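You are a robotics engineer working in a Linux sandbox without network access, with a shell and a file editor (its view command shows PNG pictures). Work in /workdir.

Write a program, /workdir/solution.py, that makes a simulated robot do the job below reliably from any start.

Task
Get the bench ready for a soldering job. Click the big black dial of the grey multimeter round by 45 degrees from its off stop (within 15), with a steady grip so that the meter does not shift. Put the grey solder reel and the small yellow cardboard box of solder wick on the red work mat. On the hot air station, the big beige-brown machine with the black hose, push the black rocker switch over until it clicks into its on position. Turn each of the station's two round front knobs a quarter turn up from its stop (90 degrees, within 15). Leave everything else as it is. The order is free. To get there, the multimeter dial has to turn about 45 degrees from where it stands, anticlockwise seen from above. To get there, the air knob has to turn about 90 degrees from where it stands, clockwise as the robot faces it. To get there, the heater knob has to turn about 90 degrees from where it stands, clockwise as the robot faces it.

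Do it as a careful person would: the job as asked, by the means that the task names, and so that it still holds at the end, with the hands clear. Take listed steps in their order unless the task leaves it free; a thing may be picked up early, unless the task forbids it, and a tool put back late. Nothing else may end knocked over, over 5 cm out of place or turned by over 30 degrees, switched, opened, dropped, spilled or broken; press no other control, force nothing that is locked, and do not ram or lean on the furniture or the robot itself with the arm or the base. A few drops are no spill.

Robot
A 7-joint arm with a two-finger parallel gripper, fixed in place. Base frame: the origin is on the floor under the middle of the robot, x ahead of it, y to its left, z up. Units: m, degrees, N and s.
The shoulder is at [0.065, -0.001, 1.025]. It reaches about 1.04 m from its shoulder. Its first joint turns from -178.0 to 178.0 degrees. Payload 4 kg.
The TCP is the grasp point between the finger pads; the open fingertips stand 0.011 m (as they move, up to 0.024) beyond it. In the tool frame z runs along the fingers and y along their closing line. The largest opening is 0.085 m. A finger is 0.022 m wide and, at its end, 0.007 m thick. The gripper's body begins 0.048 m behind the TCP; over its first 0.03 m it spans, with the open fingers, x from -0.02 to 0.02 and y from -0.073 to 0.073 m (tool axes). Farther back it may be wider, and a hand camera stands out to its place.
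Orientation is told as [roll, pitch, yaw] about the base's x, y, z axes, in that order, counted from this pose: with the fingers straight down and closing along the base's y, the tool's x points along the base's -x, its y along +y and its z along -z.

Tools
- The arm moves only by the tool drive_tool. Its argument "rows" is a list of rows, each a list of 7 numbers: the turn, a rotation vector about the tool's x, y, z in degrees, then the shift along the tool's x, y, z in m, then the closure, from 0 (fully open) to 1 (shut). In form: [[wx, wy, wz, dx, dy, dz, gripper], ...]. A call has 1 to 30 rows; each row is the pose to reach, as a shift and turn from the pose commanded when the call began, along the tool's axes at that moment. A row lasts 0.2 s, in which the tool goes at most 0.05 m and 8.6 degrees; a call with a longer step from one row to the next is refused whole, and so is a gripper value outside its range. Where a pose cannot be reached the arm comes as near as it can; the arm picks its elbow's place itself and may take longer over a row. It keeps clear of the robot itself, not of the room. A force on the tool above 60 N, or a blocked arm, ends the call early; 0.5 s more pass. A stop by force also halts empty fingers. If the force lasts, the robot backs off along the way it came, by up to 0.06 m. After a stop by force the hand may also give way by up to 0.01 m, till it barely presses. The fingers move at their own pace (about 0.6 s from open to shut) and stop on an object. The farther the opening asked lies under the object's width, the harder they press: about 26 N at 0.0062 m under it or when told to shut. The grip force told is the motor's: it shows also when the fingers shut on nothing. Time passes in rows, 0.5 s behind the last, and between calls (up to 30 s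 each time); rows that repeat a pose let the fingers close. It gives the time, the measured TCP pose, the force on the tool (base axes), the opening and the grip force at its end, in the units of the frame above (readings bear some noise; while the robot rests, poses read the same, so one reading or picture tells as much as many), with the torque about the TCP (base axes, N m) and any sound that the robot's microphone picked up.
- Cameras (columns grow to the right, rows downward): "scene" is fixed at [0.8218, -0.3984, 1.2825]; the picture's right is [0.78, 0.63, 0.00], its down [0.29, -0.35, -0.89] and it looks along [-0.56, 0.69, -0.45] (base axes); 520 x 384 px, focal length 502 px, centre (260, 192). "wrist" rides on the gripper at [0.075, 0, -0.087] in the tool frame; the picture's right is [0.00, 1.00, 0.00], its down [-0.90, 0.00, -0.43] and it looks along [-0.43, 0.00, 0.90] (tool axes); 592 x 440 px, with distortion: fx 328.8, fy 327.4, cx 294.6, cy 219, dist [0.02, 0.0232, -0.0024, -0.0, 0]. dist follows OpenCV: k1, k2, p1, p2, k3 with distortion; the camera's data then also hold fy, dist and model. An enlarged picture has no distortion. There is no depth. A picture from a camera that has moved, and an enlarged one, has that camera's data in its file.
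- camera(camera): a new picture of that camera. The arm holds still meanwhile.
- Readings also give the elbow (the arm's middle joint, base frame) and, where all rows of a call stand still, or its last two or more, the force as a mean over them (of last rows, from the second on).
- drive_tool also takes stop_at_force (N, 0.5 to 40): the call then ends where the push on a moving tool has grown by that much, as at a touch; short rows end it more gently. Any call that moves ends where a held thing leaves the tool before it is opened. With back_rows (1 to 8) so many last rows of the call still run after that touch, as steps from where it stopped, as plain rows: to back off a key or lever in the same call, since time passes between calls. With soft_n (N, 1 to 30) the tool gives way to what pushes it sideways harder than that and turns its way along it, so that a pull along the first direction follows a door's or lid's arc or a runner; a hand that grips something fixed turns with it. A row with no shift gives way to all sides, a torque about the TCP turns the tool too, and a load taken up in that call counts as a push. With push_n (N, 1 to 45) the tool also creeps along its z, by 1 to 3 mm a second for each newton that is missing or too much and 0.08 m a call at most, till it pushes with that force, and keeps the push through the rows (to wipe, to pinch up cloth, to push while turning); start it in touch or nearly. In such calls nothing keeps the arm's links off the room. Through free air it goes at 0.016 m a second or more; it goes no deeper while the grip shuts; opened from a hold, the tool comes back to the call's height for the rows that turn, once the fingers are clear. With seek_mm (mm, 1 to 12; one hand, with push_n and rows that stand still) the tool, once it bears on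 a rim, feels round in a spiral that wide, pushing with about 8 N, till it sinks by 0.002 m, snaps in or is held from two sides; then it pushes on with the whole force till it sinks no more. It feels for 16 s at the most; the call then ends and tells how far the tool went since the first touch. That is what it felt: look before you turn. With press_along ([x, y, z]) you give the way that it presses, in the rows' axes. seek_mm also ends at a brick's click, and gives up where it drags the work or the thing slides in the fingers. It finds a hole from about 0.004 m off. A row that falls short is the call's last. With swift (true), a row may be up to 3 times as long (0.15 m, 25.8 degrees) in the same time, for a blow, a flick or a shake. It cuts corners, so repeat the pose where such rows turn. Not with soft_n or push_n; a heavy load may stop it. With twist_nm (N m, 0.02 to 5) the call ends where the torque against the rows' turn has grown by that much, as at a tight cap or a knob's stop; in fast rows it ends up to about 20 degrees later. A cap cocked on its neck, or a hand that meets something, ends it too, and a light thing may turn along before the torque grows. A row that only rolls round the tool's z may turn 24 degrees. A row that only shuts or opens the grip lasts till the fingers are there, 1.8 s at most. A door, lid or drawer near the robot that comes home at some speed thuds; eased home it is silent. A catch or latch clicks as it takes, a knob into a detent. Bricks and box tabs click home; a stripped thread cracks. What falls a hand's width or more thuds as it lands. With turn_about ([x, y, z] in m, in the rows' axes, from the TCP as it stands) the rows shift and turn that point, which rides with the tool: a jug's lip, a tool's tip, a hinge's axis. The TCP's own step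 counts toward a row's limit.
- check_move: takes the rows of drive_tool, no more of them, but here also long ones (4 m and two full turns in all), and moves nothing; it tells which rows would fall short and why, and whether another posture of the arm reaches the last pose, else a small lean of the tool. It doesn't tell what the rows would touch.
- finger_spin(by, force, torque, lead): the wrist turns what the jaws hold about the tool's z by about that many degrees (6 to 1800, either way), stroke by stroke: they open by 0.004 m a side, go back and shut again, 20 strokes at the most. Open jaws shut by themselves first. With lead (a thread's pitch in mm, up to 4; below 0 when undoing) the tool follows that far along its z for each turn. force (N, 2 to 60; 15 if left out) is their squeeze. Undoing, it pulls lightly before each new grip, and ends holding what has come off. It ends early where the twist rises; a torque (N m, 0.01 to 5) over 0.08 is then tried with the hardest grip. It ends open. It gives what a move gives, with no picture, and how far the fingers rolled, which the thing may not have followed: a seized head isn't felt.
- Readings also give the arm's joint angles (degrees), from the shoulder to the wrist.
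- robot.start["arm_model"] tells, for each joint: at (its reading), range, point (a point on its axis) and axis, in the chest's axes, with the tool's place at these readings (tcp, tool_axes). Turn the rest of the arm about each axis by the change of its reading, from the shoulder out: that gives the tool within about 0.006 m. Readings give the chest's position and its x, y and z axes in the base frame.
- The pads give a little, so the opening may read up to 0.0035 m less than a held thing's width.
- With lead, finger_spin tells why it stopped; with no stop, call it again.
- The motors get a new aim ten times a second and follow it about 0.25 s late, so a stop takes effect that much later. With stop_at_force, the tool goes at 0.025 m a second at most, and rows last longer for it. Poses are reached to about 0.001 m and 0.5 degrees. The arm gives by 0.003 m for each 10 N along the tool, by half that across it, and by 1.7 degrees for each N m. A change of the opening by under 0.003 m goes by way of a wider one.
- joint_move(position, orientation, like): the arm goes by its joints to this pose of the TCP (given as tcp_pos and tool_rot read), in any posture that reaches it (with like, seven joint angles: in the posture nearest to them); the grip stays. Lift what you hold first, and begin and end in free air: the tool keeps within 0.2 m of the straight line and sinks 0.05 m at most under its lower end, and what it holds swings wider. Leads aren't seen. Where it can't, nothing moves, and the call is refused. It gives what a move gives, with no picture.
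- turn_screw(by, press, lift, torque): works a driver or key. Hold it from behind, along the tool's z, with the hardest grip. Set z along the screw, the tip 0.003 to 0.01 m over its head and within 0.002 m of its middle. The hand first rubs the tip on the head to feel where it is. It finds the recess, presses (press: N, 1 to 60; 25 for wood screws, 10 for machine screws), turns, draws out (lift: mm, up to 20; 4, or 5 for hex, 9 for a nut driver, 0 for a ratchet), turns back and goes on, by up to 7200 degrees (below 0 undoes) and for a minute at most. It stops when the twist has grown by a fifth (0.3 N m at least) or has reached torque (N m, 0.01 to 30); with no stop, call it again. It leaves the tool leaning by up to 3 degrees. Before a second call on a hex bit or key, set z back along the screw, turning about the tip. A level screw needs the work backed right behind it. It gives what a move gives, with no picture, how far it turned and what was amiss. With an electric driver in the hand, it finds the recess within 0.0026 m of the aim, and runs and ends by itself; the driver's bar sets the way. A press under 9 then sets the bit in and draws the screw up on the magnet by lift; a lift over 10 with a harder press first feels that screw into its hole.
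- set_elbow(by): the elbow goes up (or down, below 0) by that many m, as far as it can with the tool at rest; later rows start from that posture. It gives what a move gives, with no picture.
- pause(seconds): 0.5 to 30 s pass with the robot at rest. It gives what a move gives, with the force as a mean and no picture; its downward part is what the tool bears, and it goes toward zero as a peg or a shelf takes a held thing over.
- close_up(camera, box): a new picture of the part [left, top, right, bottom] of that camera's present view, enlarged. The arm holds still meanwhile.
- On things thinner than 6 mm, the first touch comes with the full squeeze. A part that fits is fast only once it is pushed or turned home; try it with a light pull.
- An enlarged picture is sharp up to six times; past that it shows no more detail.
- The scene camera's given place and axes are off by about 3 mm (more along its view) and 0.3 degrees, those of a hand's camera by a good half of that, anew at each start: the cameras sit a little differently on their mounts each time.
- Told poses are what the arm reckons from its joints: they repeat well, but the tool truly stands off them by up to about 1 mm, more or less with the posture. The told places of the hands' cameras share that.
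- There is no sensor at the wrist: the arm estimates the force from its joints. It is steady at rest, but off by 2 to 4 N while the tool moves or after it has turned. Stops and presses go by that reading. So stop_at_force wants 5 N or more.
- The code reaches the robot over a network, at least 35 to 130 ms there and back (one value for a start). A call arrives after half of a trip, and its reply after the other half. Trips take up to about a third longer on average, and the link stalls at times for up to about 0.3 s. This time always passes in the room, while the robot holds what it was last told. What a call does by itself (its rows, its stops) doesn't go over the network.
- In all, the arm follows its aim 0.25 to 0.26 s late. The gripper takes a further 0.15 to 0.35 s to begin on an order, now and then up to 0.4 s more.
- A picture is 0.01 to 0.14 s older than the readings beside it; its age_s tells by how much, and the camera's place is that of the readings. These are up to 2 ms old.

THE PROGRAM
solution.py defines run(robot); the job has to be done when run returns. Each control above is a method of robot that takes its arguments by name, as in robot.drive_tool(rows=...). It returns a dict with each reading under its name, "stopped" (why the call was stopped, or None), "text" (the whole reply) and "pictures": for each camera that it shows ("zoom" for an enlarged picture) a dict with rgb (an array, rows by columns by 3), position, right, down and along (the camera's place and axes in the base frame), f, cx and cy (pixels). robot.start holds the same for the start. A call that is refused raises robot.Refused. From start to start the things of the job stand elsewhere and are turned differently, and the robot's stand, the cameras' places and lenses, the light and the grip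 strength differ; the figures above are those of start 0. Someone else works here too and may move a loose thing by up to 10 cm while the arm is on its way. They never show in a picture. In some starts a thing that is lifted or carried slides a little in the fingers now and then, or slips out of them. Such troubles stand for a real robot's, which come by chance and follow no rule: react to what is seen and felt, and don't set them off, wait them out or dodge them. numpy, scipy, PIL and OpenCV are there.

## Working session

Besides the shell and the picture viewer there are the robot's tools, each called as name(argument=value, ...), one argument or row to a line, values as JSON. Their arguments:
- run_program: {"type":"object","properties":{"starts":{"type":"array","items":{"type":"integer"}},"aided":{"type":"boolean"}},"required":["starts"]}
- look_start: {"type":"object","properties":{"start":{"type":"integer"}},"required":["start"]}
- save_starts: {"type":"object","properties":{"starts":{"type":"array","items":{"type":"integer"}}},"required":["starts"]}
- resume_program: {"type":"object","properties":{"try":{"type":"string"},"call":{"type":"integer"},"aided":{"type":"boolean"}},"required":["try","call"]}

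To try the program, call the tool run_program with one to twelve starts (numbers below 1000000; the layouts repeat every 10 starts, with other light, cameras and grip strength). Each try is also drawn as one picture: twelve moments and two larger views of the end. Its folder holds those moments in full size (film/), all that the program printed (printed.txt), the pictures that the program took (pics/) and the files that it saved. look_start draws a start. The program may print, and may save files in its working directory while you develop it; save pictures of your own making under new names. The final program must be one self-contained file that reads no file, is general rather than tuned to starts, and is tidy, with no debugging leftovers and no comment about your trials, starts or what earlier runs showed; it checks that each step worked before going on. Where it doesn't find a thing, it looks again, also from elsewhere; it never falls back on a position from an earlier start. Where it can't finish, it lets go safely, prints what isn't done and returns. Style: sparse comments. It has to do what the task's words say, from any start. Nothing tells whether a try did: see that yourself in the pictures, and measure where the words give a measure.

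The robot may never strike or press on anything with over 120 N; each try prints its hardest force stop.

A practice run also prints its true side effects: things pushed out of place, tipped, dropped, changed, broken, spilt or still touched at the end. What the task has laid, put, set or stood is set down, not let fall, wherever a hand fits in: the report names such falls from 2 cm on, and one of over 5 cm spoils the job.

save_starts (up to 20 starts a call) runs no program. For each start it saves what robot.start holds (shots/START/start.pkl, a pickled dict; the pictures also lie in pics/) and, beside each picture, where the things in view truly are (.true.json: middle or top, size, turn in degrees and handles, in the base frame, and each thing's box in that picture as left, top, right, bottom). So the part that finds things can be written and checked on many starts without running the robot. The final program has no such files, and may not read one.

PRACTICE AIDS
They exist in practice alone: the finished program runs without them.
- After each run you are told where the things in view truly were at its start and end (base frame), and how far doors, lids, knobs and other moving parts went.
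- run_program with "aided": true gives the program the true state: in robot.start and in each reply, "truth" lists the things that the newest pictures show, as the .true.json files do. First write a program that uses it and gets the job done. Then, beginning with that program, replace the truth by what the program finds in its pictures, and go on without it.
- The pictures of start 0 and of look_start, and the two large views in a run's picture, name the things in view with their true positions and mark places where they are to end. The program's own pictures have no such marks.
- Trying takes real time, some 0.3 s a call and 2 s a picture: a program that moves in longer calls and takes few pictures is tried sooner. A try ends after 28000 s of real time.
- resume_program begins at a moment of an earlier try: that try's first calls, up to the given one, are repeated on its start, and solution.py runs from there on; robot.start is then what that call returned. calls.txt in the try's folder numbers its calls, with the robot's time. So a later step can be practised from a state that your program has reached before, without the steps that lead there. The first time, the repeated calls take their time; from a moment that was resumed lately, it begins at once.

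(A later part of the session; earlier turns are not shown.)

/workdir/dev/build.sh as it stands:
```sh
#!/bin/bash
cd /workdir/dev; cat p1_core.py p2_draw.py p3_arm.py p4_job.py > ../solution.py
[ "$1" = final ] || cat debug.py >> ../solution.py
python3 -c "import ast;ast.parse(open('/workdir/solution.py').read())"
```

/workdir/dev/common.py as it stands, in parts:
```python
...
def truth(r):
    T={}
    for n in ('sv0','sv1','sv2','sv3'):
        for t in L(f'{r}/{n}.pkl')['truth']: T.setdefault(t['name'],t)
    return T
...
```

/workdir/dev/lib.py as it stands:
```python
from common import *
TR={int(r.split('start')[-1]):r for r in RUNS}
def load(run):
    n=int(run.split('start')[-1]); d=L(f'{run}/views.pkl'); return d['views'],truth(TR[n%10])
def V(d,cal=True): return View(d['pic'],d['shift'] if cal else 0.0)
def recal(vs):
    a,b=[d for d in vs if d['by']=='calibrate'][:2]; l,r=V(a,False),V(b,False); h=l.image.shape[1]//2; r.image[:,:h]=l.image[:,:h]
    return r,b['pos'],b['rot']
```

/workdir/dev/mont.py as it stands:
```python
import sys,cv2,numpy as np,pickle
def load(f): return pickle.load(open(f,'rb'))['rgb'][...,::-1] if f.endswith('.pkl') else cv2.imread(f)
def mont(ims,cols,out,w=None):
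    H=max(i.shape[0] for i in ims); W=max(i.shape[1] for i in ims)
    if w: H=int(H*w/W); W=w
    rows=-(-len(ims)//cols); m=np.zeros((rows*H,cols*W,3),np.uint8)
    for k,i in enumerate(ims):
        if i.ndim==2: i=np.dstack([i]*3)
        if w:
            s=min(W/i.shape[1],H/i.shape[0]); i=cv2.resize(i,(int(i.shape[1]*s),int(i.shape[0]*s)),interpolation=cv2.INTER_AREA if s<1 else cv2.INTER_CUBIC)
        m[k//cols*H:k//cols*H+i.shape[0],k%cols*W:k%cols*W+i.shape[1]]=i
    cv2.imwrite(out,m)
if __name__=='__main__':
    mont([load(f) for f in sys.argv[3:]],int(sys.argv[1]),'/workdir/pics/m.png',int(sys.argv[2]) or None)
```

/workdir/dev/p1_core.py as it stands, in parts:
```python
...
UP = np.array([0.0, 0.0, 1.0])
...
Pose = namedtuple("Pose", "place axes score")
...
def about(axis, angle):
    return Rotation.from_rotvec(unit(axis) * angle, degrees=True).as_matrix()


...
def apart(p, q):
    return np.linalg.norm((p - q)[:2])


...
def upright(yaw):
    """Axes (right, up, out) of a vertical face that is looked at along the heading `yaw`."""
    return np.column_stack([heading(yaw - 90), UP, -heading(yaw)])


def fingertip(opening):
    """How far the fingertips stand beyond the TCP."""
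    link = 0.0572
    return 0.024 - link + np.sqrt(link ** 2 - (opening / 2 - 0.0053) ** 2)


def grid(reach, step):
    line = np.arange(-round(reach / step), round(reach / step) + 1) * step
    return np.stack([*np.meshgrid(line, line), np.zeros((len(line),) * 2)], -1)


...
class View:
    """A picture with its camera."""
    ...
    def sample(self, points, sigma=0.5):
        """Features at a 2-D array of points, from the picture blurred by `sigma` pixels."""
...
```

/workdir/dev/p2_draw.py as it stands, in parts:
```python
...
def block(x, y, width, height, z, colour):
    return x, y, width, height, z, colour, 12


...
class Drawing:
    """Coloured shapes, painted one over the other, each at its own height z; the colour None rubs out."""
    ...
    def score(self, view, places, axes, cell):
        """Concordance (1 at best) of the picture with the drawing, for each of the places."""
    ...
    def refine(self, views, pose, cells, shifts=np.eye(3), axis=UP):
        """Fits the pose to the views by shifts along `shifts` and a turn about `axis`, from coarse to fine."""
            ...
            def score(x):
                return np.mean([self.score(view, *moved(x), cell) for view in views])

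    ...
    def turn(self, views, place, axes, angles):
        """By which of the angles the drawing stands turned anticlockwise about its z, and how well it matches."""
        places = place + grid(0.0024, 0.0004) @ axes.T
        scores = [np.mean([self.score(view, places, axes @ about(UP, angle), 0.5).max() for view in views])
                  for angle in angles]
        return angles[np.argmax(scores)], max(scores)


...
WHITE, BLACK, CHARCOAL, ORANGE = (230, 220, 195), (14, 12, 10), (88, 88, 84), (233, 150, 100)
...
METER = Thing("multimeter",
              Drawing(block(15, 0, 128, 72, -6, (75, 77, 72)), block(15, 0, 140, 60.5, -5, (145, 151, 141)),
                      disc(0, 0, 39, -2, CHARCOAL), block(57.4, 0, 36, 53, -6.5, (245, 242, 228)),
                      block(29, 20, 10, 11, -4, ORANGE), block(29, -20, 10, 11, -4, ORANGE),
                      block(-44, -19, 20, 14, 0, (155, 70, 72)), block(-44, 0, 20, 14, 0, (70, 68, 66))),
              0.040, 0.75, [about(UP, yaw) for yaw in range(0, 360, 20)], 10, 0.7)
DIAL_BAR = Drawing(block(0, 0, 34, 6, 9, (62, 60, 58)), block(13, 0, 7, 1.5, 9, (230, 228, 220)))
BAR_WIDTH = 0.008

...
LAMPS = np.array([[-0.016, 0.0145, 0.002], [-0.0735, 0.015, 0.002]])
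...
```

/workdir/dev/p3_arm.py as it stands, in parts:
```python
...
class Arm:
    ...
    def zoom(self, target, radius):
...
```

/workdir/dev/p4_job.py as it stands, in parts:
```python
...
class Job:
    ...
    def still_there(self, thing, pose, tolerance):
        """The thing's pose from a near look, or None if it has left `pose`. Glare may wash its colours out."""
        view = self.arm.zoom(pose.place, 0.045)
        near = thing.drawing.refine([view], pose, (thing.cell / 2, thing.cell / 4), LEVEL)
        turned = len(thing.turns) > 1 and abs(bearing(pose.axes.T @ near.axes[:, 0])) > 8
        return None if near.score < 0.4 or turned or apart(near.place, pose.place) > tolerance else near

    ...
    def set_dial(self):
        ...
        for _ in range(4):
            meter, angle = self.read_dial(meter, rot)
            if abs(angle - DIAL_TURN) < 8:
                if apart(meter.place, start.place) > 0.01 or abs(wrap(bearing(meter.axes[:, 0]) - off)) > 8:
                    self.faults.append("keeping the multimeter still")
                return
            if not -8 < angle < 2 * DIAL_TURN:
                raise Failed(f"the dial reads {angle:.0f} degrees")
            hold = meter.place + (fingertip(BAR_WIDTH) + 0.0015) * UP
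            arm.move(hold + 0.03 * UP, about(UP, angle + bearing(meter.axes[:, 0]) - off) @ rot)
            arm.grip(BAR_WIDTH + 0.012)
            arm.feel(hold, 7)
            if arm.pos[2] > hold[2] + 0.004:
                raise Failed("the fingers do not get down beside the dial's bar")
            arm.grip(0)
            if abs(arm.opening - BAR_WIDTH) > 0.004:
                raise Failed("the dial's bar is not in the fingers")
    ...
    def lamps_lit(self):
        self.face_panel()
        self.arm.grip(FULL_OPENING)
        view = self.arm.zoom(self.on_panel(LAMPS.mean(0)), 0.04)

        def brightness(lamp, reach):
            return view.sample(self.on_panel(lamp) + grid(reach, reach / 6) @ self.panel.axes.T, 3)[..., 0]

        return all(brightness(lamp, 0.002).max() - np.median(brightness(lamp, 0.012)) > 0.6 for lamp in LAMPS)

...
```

run_program(
  starts=[9625,10736,11847,12958,14069],
)

```text
start 9625: the program ran to its end; ended at 314 s after 168 calls; force stops 0; side effects: none; picture: runs/015_start9625/film.png
truly, at the start (base frame, m): multimeter dial middle [0.612, 0.011, 0.801], turned to 0.0 degrees (shut 0.0, open 225.0); solder reel middle [0.24, 0.427, 0.778], turned 130.0 degrees; red work mat top [0.432, 0.206, 0.762], turned -45.0 degrees; yellow solder wick box middle [0.165, 0.4, 0.769], turned -153.0 degrees; hot air station power switch middle [0.479, 0.551, 0.843], turned to -11.0 degrees (shut -11.0, open 11.0); air knob middle [0.438, 0.582, 0.784], turned to 0.0 degrees (shut 0.0, open 240.0); heater knob middle [0.478, 0.547, 0.784], turned to 0.0 degrees (shut 0.0, open 240.0); red rubber work mat middle [0.462, 0.229, 0.761], turned -45.0 degrees; blue-grey rag middle [0.535, 0.177, 0.775],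 its own corners [[0.469, 0.227, 0.774], [0.552, 0.102, 0.778], [0.611, 0.126, 0.769], [0.504, 0.259, 0.77]], 86% lying open; red hook probe middle [0.506, 0.339, 0.768], turned -55.0 degrees; white phone battery middle [0.553, 0.291, 0.782], turned -119.0 degrees; dark blue phone middle [0.668, 0.185, 0.903], turned -75.0 degrees; black spares box middle [0.372, 0.465, 0.768], turned -85.0 degrees; red tape liner middle [0.481, 0.388, 0.762], turned -114.0 degrees; looped white cable middle [0.557, 0.196, 0.771]; steel shim middle [0.311, 0.477, 0.761], turned -44.0 degrees
truly, at the end (base frame, m): multimeter dial middle [0.612, 0.011, 0.801], turned to 44.9 degrees (shut 0.0, open 225.0); solder reel middle [0.435, 0.184, 0.78], turned 89.0 degrees; red work mat top [0.432, 0.206, 0.762], turned -45.0 degrees; yellow solder wick box middle [0.397, 0.257, 0.771], turned 169.0 degrees; hot air station power switch middle [0.479, 0.55, 0.844], turned to 11.0 degrees (shut -11.0, open 11.0); air knob middle [0.438, 0.582, 0.784], turned to 91.9 degrees (shut 0.0, open 240.0); heater knob middle [0.478, 0.547, 0.784], turned to 91.2 degrees (shut 0.0, open 240.0); dark blue phone middle [0.668, 0.185, 0.903], turned -75.0 degrees; blue-grey rag middle [0.535, 0.177, 0.775], its own corners [[0.469, 0.227, 0.775], [0.552, 0.102, 0.778], [0.611, 0.127, 0.769], [0.504, 0.259, 0.77]], 86% lying open; red rubber work mat middle [0.462, 0.229, 0.761], turned -45.0 degrees; looped white cable middle [0.557, 0.196, 0.771]; white phone battery middle [0.553, 0.291, 0.782], turned -119.0 degrees; flux tin middle [0.576, 0.2, 0.768], turned -45.0 degrees; glue tube cap middle [0.537, 0.062, 0.772], turned -126.0 degrees; screen glue tube middle [0.575, 0.116, 0.771], turned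 -126.0 degrees; red hook probe middle [0.506, 0.339, 0.768], turned -55.0 degrees
truly, parts that move: multimeter dial turns from 0 (shut) to 225 (open) degrees: 0 at the start, 0 to 44.9 on the way, 44.9 at the end; hot air station power switch turns from -11 (shut) to 11 (open) degrees: -11 at the start, -11 to 11 on the way, 11 at the end; air knob turns from 0 (shut) to 240 (open) degrees: 0 at the start, 0 to 91.9 on the way, 91.9 at the end; heater knob turns from 0 (shut) to 240 (open) degrees: 0 at the start, 0 to 91.3 on the way, 91.2 at the end; multimeter hold button slides from 0 (shut) to 2 (open) mm: -0 at the start, -0 to -0 on the way, -0 at the end; multimeter light button slides from 0 (shut) to 2 (open) mm: -0 at the start, -0 to -0 on the way, -0 at the end; left mouse button turns from 0 (shut) to 1 (open) degrees: -0 at the start, -0 to -0 on the way, -0 at the end; mouse wheel turns from 0 (shut) to 360 (open) degrees: 0 at the start, 0 to 0 on the way, 0 at the end
all done

start 10736: the program ran to its end; ended at 312 s after 168 calls; force stops 0; side effects: none; picture: runs/015_start10736/film.png
truly, at the start (base frame, m): multimeter dial middle [0.577, 0.047, 0.801], turned to 0.0 degrees (shut 0.0, open 225.0); solder reel middle [0.3, 0.426, 0.778], turned 38.0 degrees; red work mat top [0.396, 0.242, 0.762], turned -45.0 degrees; yellow solder wick box middle [0.219, 0.403, 0.769], turned -21.0 degrees; hot air station power switch middle [0.443, 0.586, 0.843], turned to -11.0 degrees (shut -11.0, open 11.0); air knob middle [0.402, 0.617, 0.784], turned to 0.0 degrees (shut 0.0, open 240.0); heater knob middle [0.443, 0.582, 0.784], turned to 0.0 degrees (shut 0.0, open 240.0); steel shim middle [0.275, 0.512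, 0.761], turned -44.0 degrees; old grey cable middle [0.255, 0.549, 0.763]; black USB plug middle [0.288, 0.519, 0.765], turned 100.0 degrees
truly, at the end (base frame, m): multimeter dial middle [0.577, 0.046, 0.801], turned to 44.9 degrees (shut 0.0, open 225.0); solder reel middle [0.403, 0.223, 0.78], turned 11.0 degrees; red work mat top [0.396, 0.242, 0.762], turned -45.0 degrees; yellow solder wick box middle [0.364, 0.289, 0.771], turned -46.0 degrees; hot air station power switch middle [0.443, 0.586, 0.844], turned to 11.0 degrees (shut -11.0, open 11.0); air knob middle [0.402, 0.617, 0.784], turned to 90.8 degrees (shut 0.0, open 240.0); heater knob middle [0.443, 0.582, 0.784], turned to 91.6 degrees (shut 0.0, open 240.0); dark blue phone middle [0.632, 0.22, 0.903], turned -75.0 degrees; blue-grey rag middle [0.5, 0.213, 0.775], its own corners [[0.433, 0.263, 0.775], [0.517, 0.137, 0.778], [0.576, 0.162, 0.769], [0.469, 0.294, 0.77]], 86% lying open; red rubber work mat middle [0.427, 0.265, 0.761], turned -45.0 degrees; looped white cable middle [0.522, 0.231, 0.771]; white phone battery middle [0.518, 0.327, 0.782], turned -119.0 degrees; flux tin middle [0.541, 0.236, 0.768], turned -45.0 degrees; glue tube cap middle [0.501, 0.097, 0.772], turned -126.0 degrees; screen glue tube middle [0.54, 0.151, 0.771], turned -126.0 degrees; red hook probe middle [0.471, 0.374, 0.768], turned -55.0 degrees
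truly, parts that move: multimeter dial turns from 0 (shut) to 225 (open) degrees: 0 at the start, 0 to 45 on the way, 44.9 at the end; hot air station power switch turns from -11 (shut) to 11 (open) degrees: -11 at the start, -11 to 11 on the way, 11 at the end; air knob turns from 0 (shut) to 240 (open) degrees: 0 at the start, 0 to 90.8 on the way, 90.8 at the end; heater knob turns from 0 (shut) to 240 (open) degrees: 0 at the start, 0 to 91.7 on the way, 91.6 at the end; multimeter hold button slides from 0 (shut) to 2 (open) mm: -0 at the start, -0 to -0 on the way, -0 at the end; multimeter light button slides from 0 (shut) to 2 (open) mm: -0 at the start, -0 to -0 on the way, -0 at the end; left mouse button turns from 0 (shut) to 1 (open) degrees: -0 at the start, -0 to -0 on the way, -0 at the end; right mouse button turns from 0 (shut) to 1 (open) degrees: -0 at the start, -0 to -0 on the way, -0 at the end
all done

start 11847: the program ran to its end; ended at 291 s after 168 calls; force stops 0; side effects: none; picture: runs/015_start11847/film.png
truly, at the start (base frame, m): multimeter dial middle [0.612, 0.011, 0.801], turned to 0.0 degrees (shut 0.0, open 225.0); solder reel middle [0.257, 0.306, 0.778], turned -153.0 degrees; red work mat top [0.432, 0.206, 0.762], turned -45.0 degrees; yellow solder wick box middle [0.189, 0.381, 0.769], turned 21.0 degrees; hot air station power switch middle [0.479, 0.551, 0.843], turned to -11.0 degrees (shut -11.0, open 11.0); air knob middle [0.438, 0.582, 0.784], turned to 0.0 degrees (shut 0.0, open 240.0); heater knob middle [0.478, 0.547, 0.784], turned to 0.0 degrees (shut 0.0, open 240.0); dark blue phone middle [0.668, 0.185, 0.903], turned -75.0 degrees; red rubber work mat middle [0.462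, 0.229, 0.761], turned -45.0 degrees; white phone battery middle [0.553, 0.291, 0.782], turned -119.0 degrees; blue-grey rag middle [0.535, 0.177, 0.775], its own corners [[0.469, 0.227, 0.774], [0.552, 0.102, 0.778], [0.611, 0.126, 0.769], [0.504, 0.259, 0.77]], 86% lying open; red hook probe middle [0.506, 0.339, 0.768], turned -55.0 degrees; looped white cable middle [0.557, 0.196, 0.771]; battery connector middle [0.579, 0.331, 0.788], turned to 40.0 degrees (shut 0.0, open 70.0); flux tin middle [0.576, 0.2, 0.768], turned -45.0 degrees; red tape liner middle [0.481, 0.388, 0.762], turned -114.0 degrees
truly, at the end (base frame, m): multimeter dial middle [0.612, 0.012, 0.801], turned to 44.7 degrees (shut 0.0, open 225.0); solder reel middle [0.435, 0.186, 0.78], turned 171.0 degrees; red work mat top [0.432, 0.206, 0.762], turned -45.0 degrees; yellow solder wick box middle [0.398, 0.257, 0.771], turned -13.0 degrees; hot air station power switch middle [0.479, 0.55, 0.844], turned to 11.0 degrees (shut -11.0, open 11.0); air knob middle [0.438, 0.582, 0.784], turned to 91.1 degrees (shut 0.0, open 240.0); heater knob middle [0.478, 0.547, 0.784], turned to 90.9 degrees (shut 0.0, open 240.0); dark blue phone middle [0.668, 0.185, 0.903], turned -75.0 degrees; blue-grey rag middle [0.535, 0.177, 0.775], its own corners [[0.469, 0.227, 0.775], [0.552, 0.102, 0.778], [0.611, 0.126, 0.769], [0.504, 0.259, 0.77]], 86% lying open; red rubber work mat middle [0.462, 0.229, 0.761], turned -45.0 degrees; looped white cable middle [0.557, 0.196, 0.771]; white phone battery middle [0.553, 0.291, 0.782], turned -119.0 degrees; flux tin middle [0.576, 0.2, 0.768], turned -45.0 degrees; glue tube cap middle [0.537, 0.062, 0.772], turned -126.0 degrees; screen glue tube middle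 [0.575, 0.116, 0.771], turned -126.0 degrees; red hook probe middle [0.506, 0.339, 0.768], turned -55.0 degrees
truly, parts that move: multimeter dial turns from 0 (shut) to 225 (open) degrees: 0 at the start, 0 to 44.7 on the way, 44.7 at the end; hot air station power switch turns from -11 (shut) to 11 (open) degrees: -11 at the start, -11 to 11 on the way, 11 at the end; air knob turns from 0 (shut) to 240 (open) degrees: 0 at the start, 0 to 91.2 on the way, 91.1 at the end; heater knob turns from 0 (shut) to 240 (open) degrees: 0 at the start, 0 to 91 on the way, 90.9 at the end; battery connector turns from 0 (shut) to 70 (open) degrees: 40 at the start, 40 to 40 on the way, 40 at the end; multimeter hold button slides from 0 (shut) to 2 (open) mm: -0 at the start, -0 to -0 on the way, -0 at the end; multimeter light button slides from 0 (shut) to 2 (open) mm: -0 at the start, -0 to -0 on the way, -0 at the end; left mouse button turns from 0 (shut) to 1 (open) degrees: -0 at the start, -0 to -0 on the way, -0 at the end
all done

start 12958: the program ran to its end; ended at 318 s after 185 calls; force stops 0; side effects: none; picture: runs/015_start12958/film.png
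truly, at the start (base frame, m): multimeter dial middle [0.541, 0.011, 0.801], turned to 0.0 degrees (shut 0.0, open 225.0); solder reel middle [0.153, 0.32, 0.778], turned 138.0 degrees; red work mat top [0.361, 0.206, 0.762], turned -45.0 degrees; yellow solder wick box middle [0.197, 0.366, 0.769], turned -44.0 degrees; hot air station power switch middle [0.408, 0.551, 0.843], turned to -11.0 degrees (shut -11.0, open 11.0); air knob middle [0.367, 0.582, 0.784], turned to 0.0 degrees (shut 0.0, open 240.0); heater knob middle [0.407, 0.547, 0.784], turned to 0.0 degrees (shut 0.0, open 240.0); red rubber work mat middle [0.392, 0.229, 0.761], turned -45.0 degrees; red hook probe middle [0.436, 0.339, 0.768], turned -55.0 degrees; white phone battery middle [0.482, 0.291, 0.782], turned -119.0 degrees; red tape liner middle [0.41, 0.388, 0.762], turned -114.0 degrees; cut-off black USB plug middle [0.435, 0.397, 0.768], turned 134.0 degrees; thin blue wire middle [0.385, 0.452, 0.773]; black spares box middle [0.302, 0.465, 0.768], turned -85.0 degrees; graphite strip middle [0.444, 0.374, 0.761], turned -26.0 degrees; dark blue phone middle [0.597, 0.185, 0.903], turned -75.0 degrees
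truly, at the end (base frame, m): multimeter dial middle [0.541, 0.011, 0.801], turned to 44.7 degrees (shut 0.0, open 225.0); solder reel middle [0.325, 0.258, 0.78], turned 104.0 degrees; red work mat top [0.361, 0.206, 0.762], turned -45.0 degrees; yellow solder wick box middle [0.361, 0.186, 0.771], turned -81.0 degrees; hot air station power switch middle [0.408, 0.55, 0.844], turned to 11.0 degrees (shut -11.0, open 11.0); air knob middle [0.367, 0.582, 0.784], turned to 90.0 degrees (shut 0.0, open 240.0); heater knob middle [0.407, 0.547, 0.784], turned to 90.2 degrees (shut 0.0, open 240.0); dark blue phone middle [0.597, 0.185, 0.903], turned -75.0 degrees; blue-grey rag middle [0.464, 0.177, 0.775], its own corners [[0.398, 0.227, 0.775], [0.481, 0.102, 0.778], [0.54, 0.126, 0.769], [0.433, 0.259, 0.77]], 86% lying open; red rubber work mat middle [0.392, 0.229, 0.761], turned -45.0 degrees; looped white cable middle [0.487, 0.196, 0.771]; white phone battery middle [0.482, 0.291, 0.782], turned -119.0 degrees; flux tin middle [0.505, 0.2, 0.768], turned -45.0 degrees; glue tube cap middle [0.466, 0.062, 0.772], turned -126.0 degrees; screen glue tube middle [0.504, 0.116, 0.771], turned -126.0 degrees; red hook probe middle [0.436, 0.339, 0.768], turned -55.0 degrees
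truly, parts that move: multimeter dial turns from 0 (shut) to 225 (open) degrees: 0 at the start, 0 to 44.7 on the way, 44.7 at the end; hot air station power switch turns from -11 (shut) to 11 (open) degrees: -11 at the start, -11 to 11 on the way, 11 at the end; air knob turns from 0 (shut) to 240 (open) degrees: 0 at the start, 0 to 90 on the way, 90 at the end; heater knob turns from 0 (shut) to 240 (open) degrees: 0 at the start, 0 to 90.2 on the way, 90.2 at the end; battery connector turns from 0 (shut) to 70 (open) degrees: 40 at the start, 40 to 40 on the way, 40 at the end; multimeter hold button slides from 0 (shut) to 2 (open) mm: -0 at the start, -0 to -0 on the way, -0 at the end; multimeter light button slides from 0 (shut) to 2 (open) mm: -0 at the start, -0 to -0 on the way, -0 at the end; left mouse button turns from 0 (shut) to 1 (open) degrees: -0 at the start, -0 to -0 on the way, -0 at the end
put_on_mat: a move fell short (stopped in row 5: the held thing left the tool; the commanded pose is now the measured one)
all done

start 14069: the program ran to its end; ended at 362 s after 192 calls; force stops 0; side effects: none; picture: runs/015_start14069/film.png
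truly, at the start (base frame, m): multimeter dial middle [0.612, -0.059, 0.801], turned to 0.0 degrees (shut 0.0, open 225.0); solder reel middle [0.223, 0.342, 0.778], turned -127.0 degrees; red work mat top [0.432, 0.136, 0.762], turned -45.0 degrees; yellow solder wick box middle [0.233, 0.245, 0.769], turned 30.0 degrees; hot air station power switch middle [0.479, 0.48, 0.843], turned to -11.0 degrees (shut -11.0, open 11.0); air knob middle [0.438, 0.511, 0.784], turned to 0.0 degrees (shut 0.0, open 240.0); heater knob middle [0.478, 0.476, 0.784], turned to 0.0 degrees (shut 0.0, open 240.0); old grey cable middle [0.291, 0.443, 0.763]; hot air gun middle [0.34, 0.601, 0.885], turned -131.0 degrees; steel shim middle [0.311, 0.406, 0.761], turned -44.0 degrees; cut-off black phone plug middle [0.295, 0.455, 0.763], turned -28.0 degrees; black USB plug middle [0.324, 0.413, 0.765], turned 100.0 degrees; hot air hose middle [0.252, 0.5, 0.751]; heat tape roll middle [0.344, 0.43, 0.766], turned -45.0 degrees; short black cable middle [0.324, 0.48, 0.762]; black spares box middle [0.372, 0.395, 0.768], turned -85.0 degrees
truly, at the end (base frame, m): multimeter dial middle [0.613, -0.06, 0.801], turned to 44.7 degrees (shut 0.0, open 225.0); solder reel middle [0.395, 0.185, 0.78], turned -163.0 degrees; red work mat top [0.432, 0.136, 0.762], turned -45.0 degrees; yellow solder wick box middle [0.432, 0.114, 0.771], turned -8.0 degrees; hot air station power switch middle [0.479, 0.48, 0.844], turned to 11.0 degrees (shut -11.0, open 11.0); air knob middle [0.438, 0.511, 0.784], turned to 92.6 degrees (shut 0.0, open 240.0); heater knob middle [0.478, 0.476, 0.784], turned to 91.0 degrees (shut 0.0, open 240.0); dark blue phone middle [0.668, 0.114, 0.903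], turned -75.0 degrees; blue-grey rag middle [0.535, 0.107, 0.775], its own corners [[0.469, 0.157, 0.774], [0.552, 0.031, 0.778], [0.611, 0.056, 0.769], [0.504, 0.188, 0.77]], 86% lying open; red rubber work mat middle [0.462, 0.159, 0.761], turned -45.0 degrees; looped white cable middle [0.557, 0.125, 0.771]; white phone battery middle [0.553, 0.221, 0.782], turned -119.0 degrees; flux tin middle [0.576, 0.129, 0.768], turned -45.0 degrees; glue tube cap middle [0.537, -0.009, 0.772], turned -126.0 degrees; screen glue tube middle [0.575, 0.045, 0.771], turned -126.0 degrees; red hook probe middle [0.506, 0.268, 0.768], turned -55.0 degrees
truly, parts that move: multimeter dial turns from 0 (shut) to 225 (open) degrees: 0 at the start, 0 to 44.8 on the way, 44.7 at the end; hot air station power switch turns from -11 (shut) to 11 (open) degrees: -11 at the start, -11 to 11 on the way, 11 at the end; air knob turns from 0 (shut) to 240 (open) degrees: 0 at the start, 0 to 92.6 on the way, 92.6 at the end; heater knob turns from 0 (shut) to 240 (open) degrees: 0 at the start, 0 to 91 on the way, 91 at the end; multimeter hold button slides from 0 (shut) to 2 (open) mm: -0 at the start, -0 to -0 on the way, -0 at the end; multimeter light button slides from 0 (shut) to 2 (open) mm: -0 at the start, -0 to -0 on the way, -0 at the end; battery connector turns from 0 (shut) to 70 (open) degrees: 40 at the start, 40 to 40 on the way, 40 at the end; left mouse button turns from 0 (shut) to 1 (open) degrees: -0 at the start, -0 to -0 on the way, -0 at the end
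set_dial: the dial cannot be read
set_dial: the dial cannot be read
set_dial: the dial cannot be read
NOT DONE: multimeter dial
```

```bash
cd /workdir/runs/015_start14069; ls pics | grep zoom.png | xargs; cat pics/$(ls pics | grep zoom.json | sed -n 12p) | head -c 700; cd /workdir/dev; python3 - <<'E'
import glob,cv2
from mont import mont
f=sorted(glob.glob('/workdir/runs/015_start14069/pics/*zoom.png'))
mont([cv2.imread(x) for x in f[10:18]],4,'/workdir/pics/m.png',420)
E
```

```text
033_zoom.png 035_zoom.png 037_zoom.png 042_zoom.png 045_zoom.png 059_zoom.png 062_zoom.png 066_zoom.png 070_zoom.png 084_zoom.png 086_zoom.png 091_zoom.png 093_zoom.png 100_zoom.png 105_zoom.png 107_zoom.png 119_zoom.png 121_zoom.png 128_zoom.png 133_zoom.png 135_zoom.png 142_zoom.png 144_zoom.png 146_zoom.png 149_zoom.png 172_zoom.png 175_zoom.png 203_zoom.png 207_zoom.png 215_zoom.png 221_zoom.png 223_zoom.png
{"position": [0.5277, -0.0798, 0.9972], "right": [-0.6424, 0.7664, -0.0005], "down": [0.6913, 0.5799, 0.4311], "along": [0.3306, 0.2766, -0.9024], "f": 800.8, "cx": 442.9, "cy": 235.9, "age_s": 0.024}
```

View /workdir/pics/m.png

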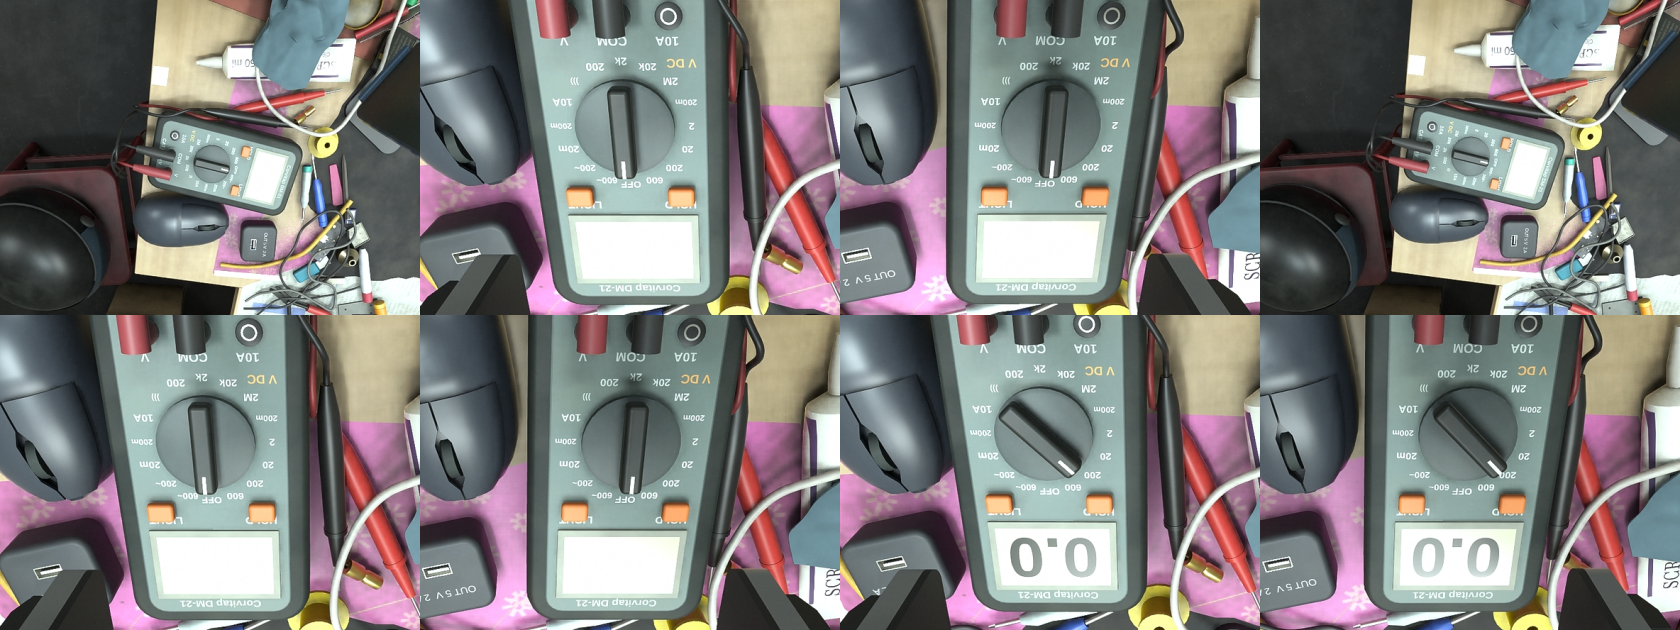

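```bash
cd /workdir/dev; cat > dl.py <<'E'
from lib import *
import json,re
def pic(run,n):
    d=json.load(open(f'{run}/pics/{n}.json')); d['rgb']=cv2.imread(f'{run}/pics/{n}.png')[...,::-1]; return d
def sets():
    out=[]
    for run in sorted(glob.glob('/workdir/runs/01[0-9]_*')):
        n=int(run.split('start')[-1]); c=np.array(truth(TR[n%10])['multimeter dial']['centre'])
        names=[f.split('/')[-1][:-5] for f in sorted(glob.glob(run+'/pics/*zoom.json'))]
        near=[x for x in names if (lambda d:apart(np.array(d['position']),c)<0.11 and 0.98<d['position'][2]<1.02)(json.load(open(f'{run}/pics/{x}.json')))]
        for a,b in zip(near[::2],near[1::2]):
            views=[View(pic(run,a)),View(pic(run,b))]
            p=METER.drawing.refine(views,Pose(c,about(UP,40),0),(8,4,1.5)); out.append((run[14:]+' '+a[:3],views,p))
    return out
E
cat > t.py <<'E'
from dl import *
S=sets(); print(len(S)); ims=[]
for name,views,p in S:
    a,s=DIAL_BAR.turn(views,p.place,p.axes,range(-6,52))
    if s<0.66 or '14069' in name:
        ax=p.axes@about(UP,a); P=p.place+grid(0.0024,0.0004)@p.axes.T; sc=[DIAL_BAR.score(v,P,ax,0.5) for v in views]
        print(name,'meter %.2f'%p.score,'dial',a,'%.2f'%s,[np.round(grid(0.0024,0.0004).reshape(-1,3)[x.argmax()][:2]*1000,1).tolist() for x in sc])
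        if '14069' in name and len(ims)<6:
            for v in views:
                f=v.sample(p.place+0.009*UP+grid(0.022,0.00015)@ax.T)[::-1,:,0]; im=cv2.cvtColor(np.uint8(np.clip(np.exp(f)-12,0,255)),cv2.COLOR_GRAY2BGR)
                cv2.rectangle(im,(147-113,147-20),(147+113,147+20),(0,255,0),1); ims.append(im)
mont(ims,6,'/workdir/pics/m.png')
E
python3 t.py
```

```text
67
011_start107 091 meter 0.85 dial 1 0.66 [[-1.6, 0.8], [-2.0, -1.2]]
012_start107 094 meter 0.85 dial 1 0.65 [[-1.6, 0.8], [-1.6, -1.2]]
012_start107 108 meter 0.82 dial 45 0.65 [[-1.2, 0.8], [-1.6, -1.2]]
013_start226 092 meter 0.81 dial 0 0.59 [[-1.6, 0.8], [-2.0, -1.2]]
013_start226 106 meter 0.79 dial 45 0.63 [[-1.6, 0.8], [-1.6, -1.6]]
013_start240 117 meter 0.82 dial 45 0.64 [[-1.6, 0.8], [-1.2, -1.2]]
014_start5281 092 meter 0.85 dial 1 0.61 [[-1.6, 0.8], [-1.2, -1.2]]
014_start5281 106 meter 0.82 dial 46 0.56 [[-1.2, 0.4], [-1.2, -1.2]]
014_start6392 092 meter 0.84 dial 1 0.65 [[-1.6, 1.2], [-1.6, -1.2]]
014_start6392 106 meter 0.82 dial 45 0.62 [[-1.6, 0.8], [-1.2, -1.2]]
015_start14069 091 meter 0.83 dial 0 0.53 [[-1.2, 1.2], [-2.0, -0.8]]
015_start14069 105 meter 0.84 dial 0 0.56 [[-1.6, 1.2], [-1.6, -0.8]]
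015_start14069 119 meter 0.82 dial 45 0.54 [[-1.2, 0.8], [-1.2, -1.2]]
015_start14069 133 meter 0.81 dial 46 0.52 [[-1.2, 0.8], [-1.2, -1.2]]
015_start9625 106 meter 0.83 dial 46 0.63 [[-1.2, 0.4], [-1.6, -1.6]]
```

View /workdir/pics/m.png

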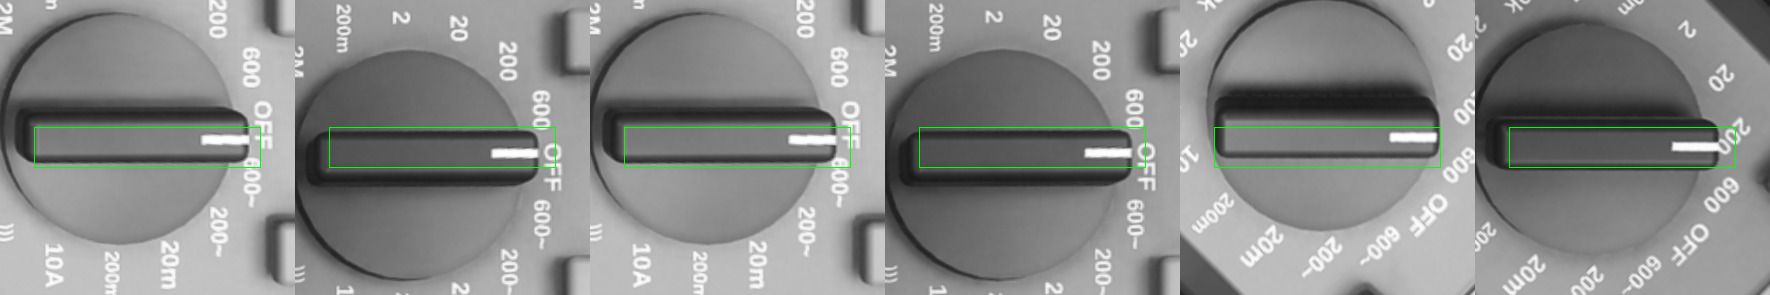

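```bash
cd /workdir/dev; python3 - <<'E'
s=open('p2_draw.py').read()
old=s[s.index('DIAL_BAR = '):s.index('BAR_WIDTH = ')]
s=s.replace(old,"DIAL_BAR = Drawing(block(0, 0, 31, 4.5, 5, CHARCOAL), block(12.8, 0, 7, 1.4, 5, (240, 238, 232)))\n")
open('p2_draw.py','w').write(s)
s=open('p4_job.py').read()
s=s.replace("hold = meter.place + (fingertip(BAR_WIDTH) + 0.0015) * UP","hold = meter.place + fingertip(BAR_WIDTH) * UP")
open('p4_job.py','w').write(s)
E
cat > t.py <<'E'
from dl import *
R=[]
for name,views,p in sets():
    a,s=DIAL_BAR.turn(views,p.place,p.axes,range(-6,52)); o=DIAL_BAR.turn(views,p.place,p.axes,range(a+20,a+341,4))[1]
    R.append((a,s,o,p.score,p.place[2]))
R=np.array(R); print('dial angles',sorted(set(R[:,0].astype(int).tolist())),'score',np.round(np.percentile(R[:,1],[0,10,50]),2),'wrong max %.2f'%R[:,2].max(),'meter min %.2f'%R[:,3].min(),'z',R[:,4].min().round(4),R[:,4].max().round(4))
off=[];on=[];mt=[]
for run in sorted(glob.glob('/workdir/runs/01[0-3]_*')):
    vs,T=load(run); last=None
    for l in open(run+'/log.txt'):
        m=re.match(r'panel \[(.*)\] yaw (\S+)',l)
        if m: P=Pose(np.array(m[1].split(),float),upright(float(m[2])+90),0)
        if l.startswith('mount'): mt.append(float(l.split()[-1]))
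        if l.startswith('view'): last=vs[int(l.split()[1])]
        if l.startswith('lamps'):
            v=V(last); b=lambda lamp,r:v.sample(P.place+P.axes@lamp+grid(r,r/6)@P.axes.T,3)[...,0]
            (on if 'True' in l else off).append([b(x,0.002).max()-np.median(b(x,0.012)) for x in LAMPS])
print('lamps off max',np.max(off,0),'on min',np.min(on,0),len(off),len(on),'mount strength min',min(mt))
E
python3 t.py; cd ../runs; grep -hE '^(overlook|still|panel)' 01[23]_*/log.txt | awk '$NF!="None"{k=$1" "$2" "$3; if($1=="panel")k=$1; if($2=="multimeter")k=$1" "$2; if(!(k in m)||$NF<m[k])m[k]=$NF} END{for(k in m)print k,m[k]}' | xargs; grep -h -B1 '^knob' 01[123]_*/log.txt | grep ^turn | grep -o '0\.[0-9]*' | sort | head -2 | xargs
```

```text
dial angles [0, 1, 31, 43, 44, 45, 46] score [0.7  0.78 0.85] wrong max 0.42 meter min 0.79 z 0.7974 0.8078
lamps off max [-0.19527864 -0.07809591] on min [0.948411  0.7209768] 22 22 mount strength min 0.7310440540313721
overlook hot air 0.84 overlook solder reel 0.93 still solder reel 0.82 overlook solder wick 0.81 panel 0.76 still solder wick 0.53 overlook multimeter 0.86
0.7932354 0.79387635
```

```bash
cd /workdir/dev; sed -i 's/np.median(brightness(lamp, 0.012)) > 0.6 for/np.median(brightness(lamp, 0.012)) > 0.35 for/; s/near.score < 0.4 or turned/near.score < 0.35 or turned/' p4_job.py; ./build.sh final; awk 'length>120' ../solution.py; grep -nE '0\.35|DIAL_BAR =' ../solution.py; md5sum ../solution.py
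```

```text
319:DIAL_BAR = Drawing(block(0, 0, 31, 4.5, 5, CHARCOAL), block(12.8, 0, 7, 1.4, 5, (240, 238, 232)))
633:        return None if near.score < 0.35 or turned or apart(near.place, pose.place) > tolerance else near
857:        return all(brightness(lamp, 0.002).max() - np.median(brightness(lamp, 0.012)) > 0.35 for lamp in LAMPS)
154b69da8db382909b3c740c7611c296  ../solution.py
```

run_program(
  starts=[14069],
)

```text
start 14069: the program ran to its end; ended at 276 s after 168 calls; force stops 0; side effects: none; picture: runs/016_start14069/film.png
truly, at the start (base frame, m): multimeter dial middle [0.612, -0.059, 0.801], turned to 0.0 degrees (shut 0.0, open 225.0); solder reel middle [0.223, 0.342, 0.778], turned -127.0 degrees; red work mat top [0.432, 0.136, 0.762], turned -45.0 degrees; yellow solder wick box middle [0.233, 0.245, 0.769], turned 30.0 degrees; hot air station power switch middle [0.479, 0.48, 0.843], turned to -11.0 degrees (shut -11.0, open 11.0); air knob middle [0.438, 0.511, 0.784], turned to 0.0 degrees (shut 0.0, open 240.0); heater knob middle [0.478, 0.476, 0.784], turned to 0.0 degrees (shut 0.0, open 240.0); old grey cable middle [0.291, 0.443, 0.763]; hot air gun middle [0.34, 0.601, 0.885], turned -131.0 degrees; steel shim middle [0.311, 0.406, 0.761], turned -44.0 degrees; cut-off black phone plug middle [0.295, 0.455, 0.763], turned -28.0 degrees; black USB plug middle [0.324, 0.413, 0.765], turned 100.0 degrees; hot air hose middle [0.252, 0.5, 0.751]; heat tape roll middle [0.344, 0.43, 0.766], turned -45.0 degrees; short black cable middle [0.324, 0.48, 0.762]; black spares box middle [0.372, 0.395, 0.768], turned -85.0 degrees
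truly, at the end (base frame, m): multimeter dial middle [0.613, -0.061, 0.801], turned to 44.7 degrees (shut 0.0, open 225.0); solder reel middle [0.395, 0.185, 0.78], turned -163.0 degrees; red work mat top [0.432, 0.136, 0.762], turned -45.0 degrees; yellow solder wick box middle [0.432, 0.115, 0.771], turned -8.0 degrees; hot air station power switch middle [0.479, 0.48, 0.844], turned to 11.0 degrees (shut -11.0, open 11.0); air knob middle [0.438, 0.511, 0.784], turned to 90.5 degrees (shut 0.0, open 240.0); heater knob middle [0.478, 0.476, 0.784], turned to 90.7 degrees (shut 0.0, open 240.0); dark blue phone middle [0.668, 0.114, 0.903], turned -75.0 degrees; blue-grey rag middle [0.535, 0.107, 0.775], its own corners [[0.469, 0.157, 0.775], [0.552, 0.031, 0.778], [0.611, 0.056, 0.769], [0.504, 0.188, 0.77]], 86% lying open; red rubber work mat middle [0.463, 0.159, 0.761], turned -45.0 degrees; looped white cable middle [0.557, 0.125, 0.771]; white phone battery middle [0.553, 0.221, 0.782], turned -119.0 degrees; flux tin middle [0.576, 0.129, 0.768], turned -45.0 degrees; glue tube cap middle [0.537, -0.009, 0.772], turned -126.0 degrees; screen glue tube middle [0.575, 0.045, 0.771], turned -126.0 degrees; red hook probe middle [0.506, 0.268, 0.768], turned -55.0 degrees
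truly, parts that move: multimeter dial turns from 0 (shut) to 225 (open) degrees: 0 at the start, 0 to 44.7 on the way, 44.7 at the end; hot air station power switch turns from -11 (shut) to 11 (open) degrees: -11 at the start, -11 to 11 on the way, 11 at the end; air knob turns from 0 (shut) to 240 (open) degrees: 0 at the start, 0 to 90.5 on the way, 90.5 at the end; heater knob turns from 0 (shut) to 240 (open) degrees: 0 at the start, 0 to 90.7 on the way, 90.7 at the end; multimeter hold button slides from 0 (shut) to 2 (open) mm: -0 at the start, -0 to -0 on the way, -0 at the end; multimeter light button slides from 0 (shut) to 2 (open) mm: -0 at the start, -0 to -0 on the way, -0 at the end; battery connector turns from 0 (shut) to 70 (open) degrees: 40 at the start, 40 to 40 on the way, 40 at the end; left mouse button turns from 0 (shut) to 1 (open) degrees: -0 at the start, -0 to -0 on the way, -0 at the end
all done
```

```bash
cd /workdir && md5sum solution.py && wc -l solution.py && ls
```

```text
154b69da8db382909b3c740c7611c296  solution.py
893 solution.py
dev
pics
runs
shots
show_truth.py
solution.py
start0
```

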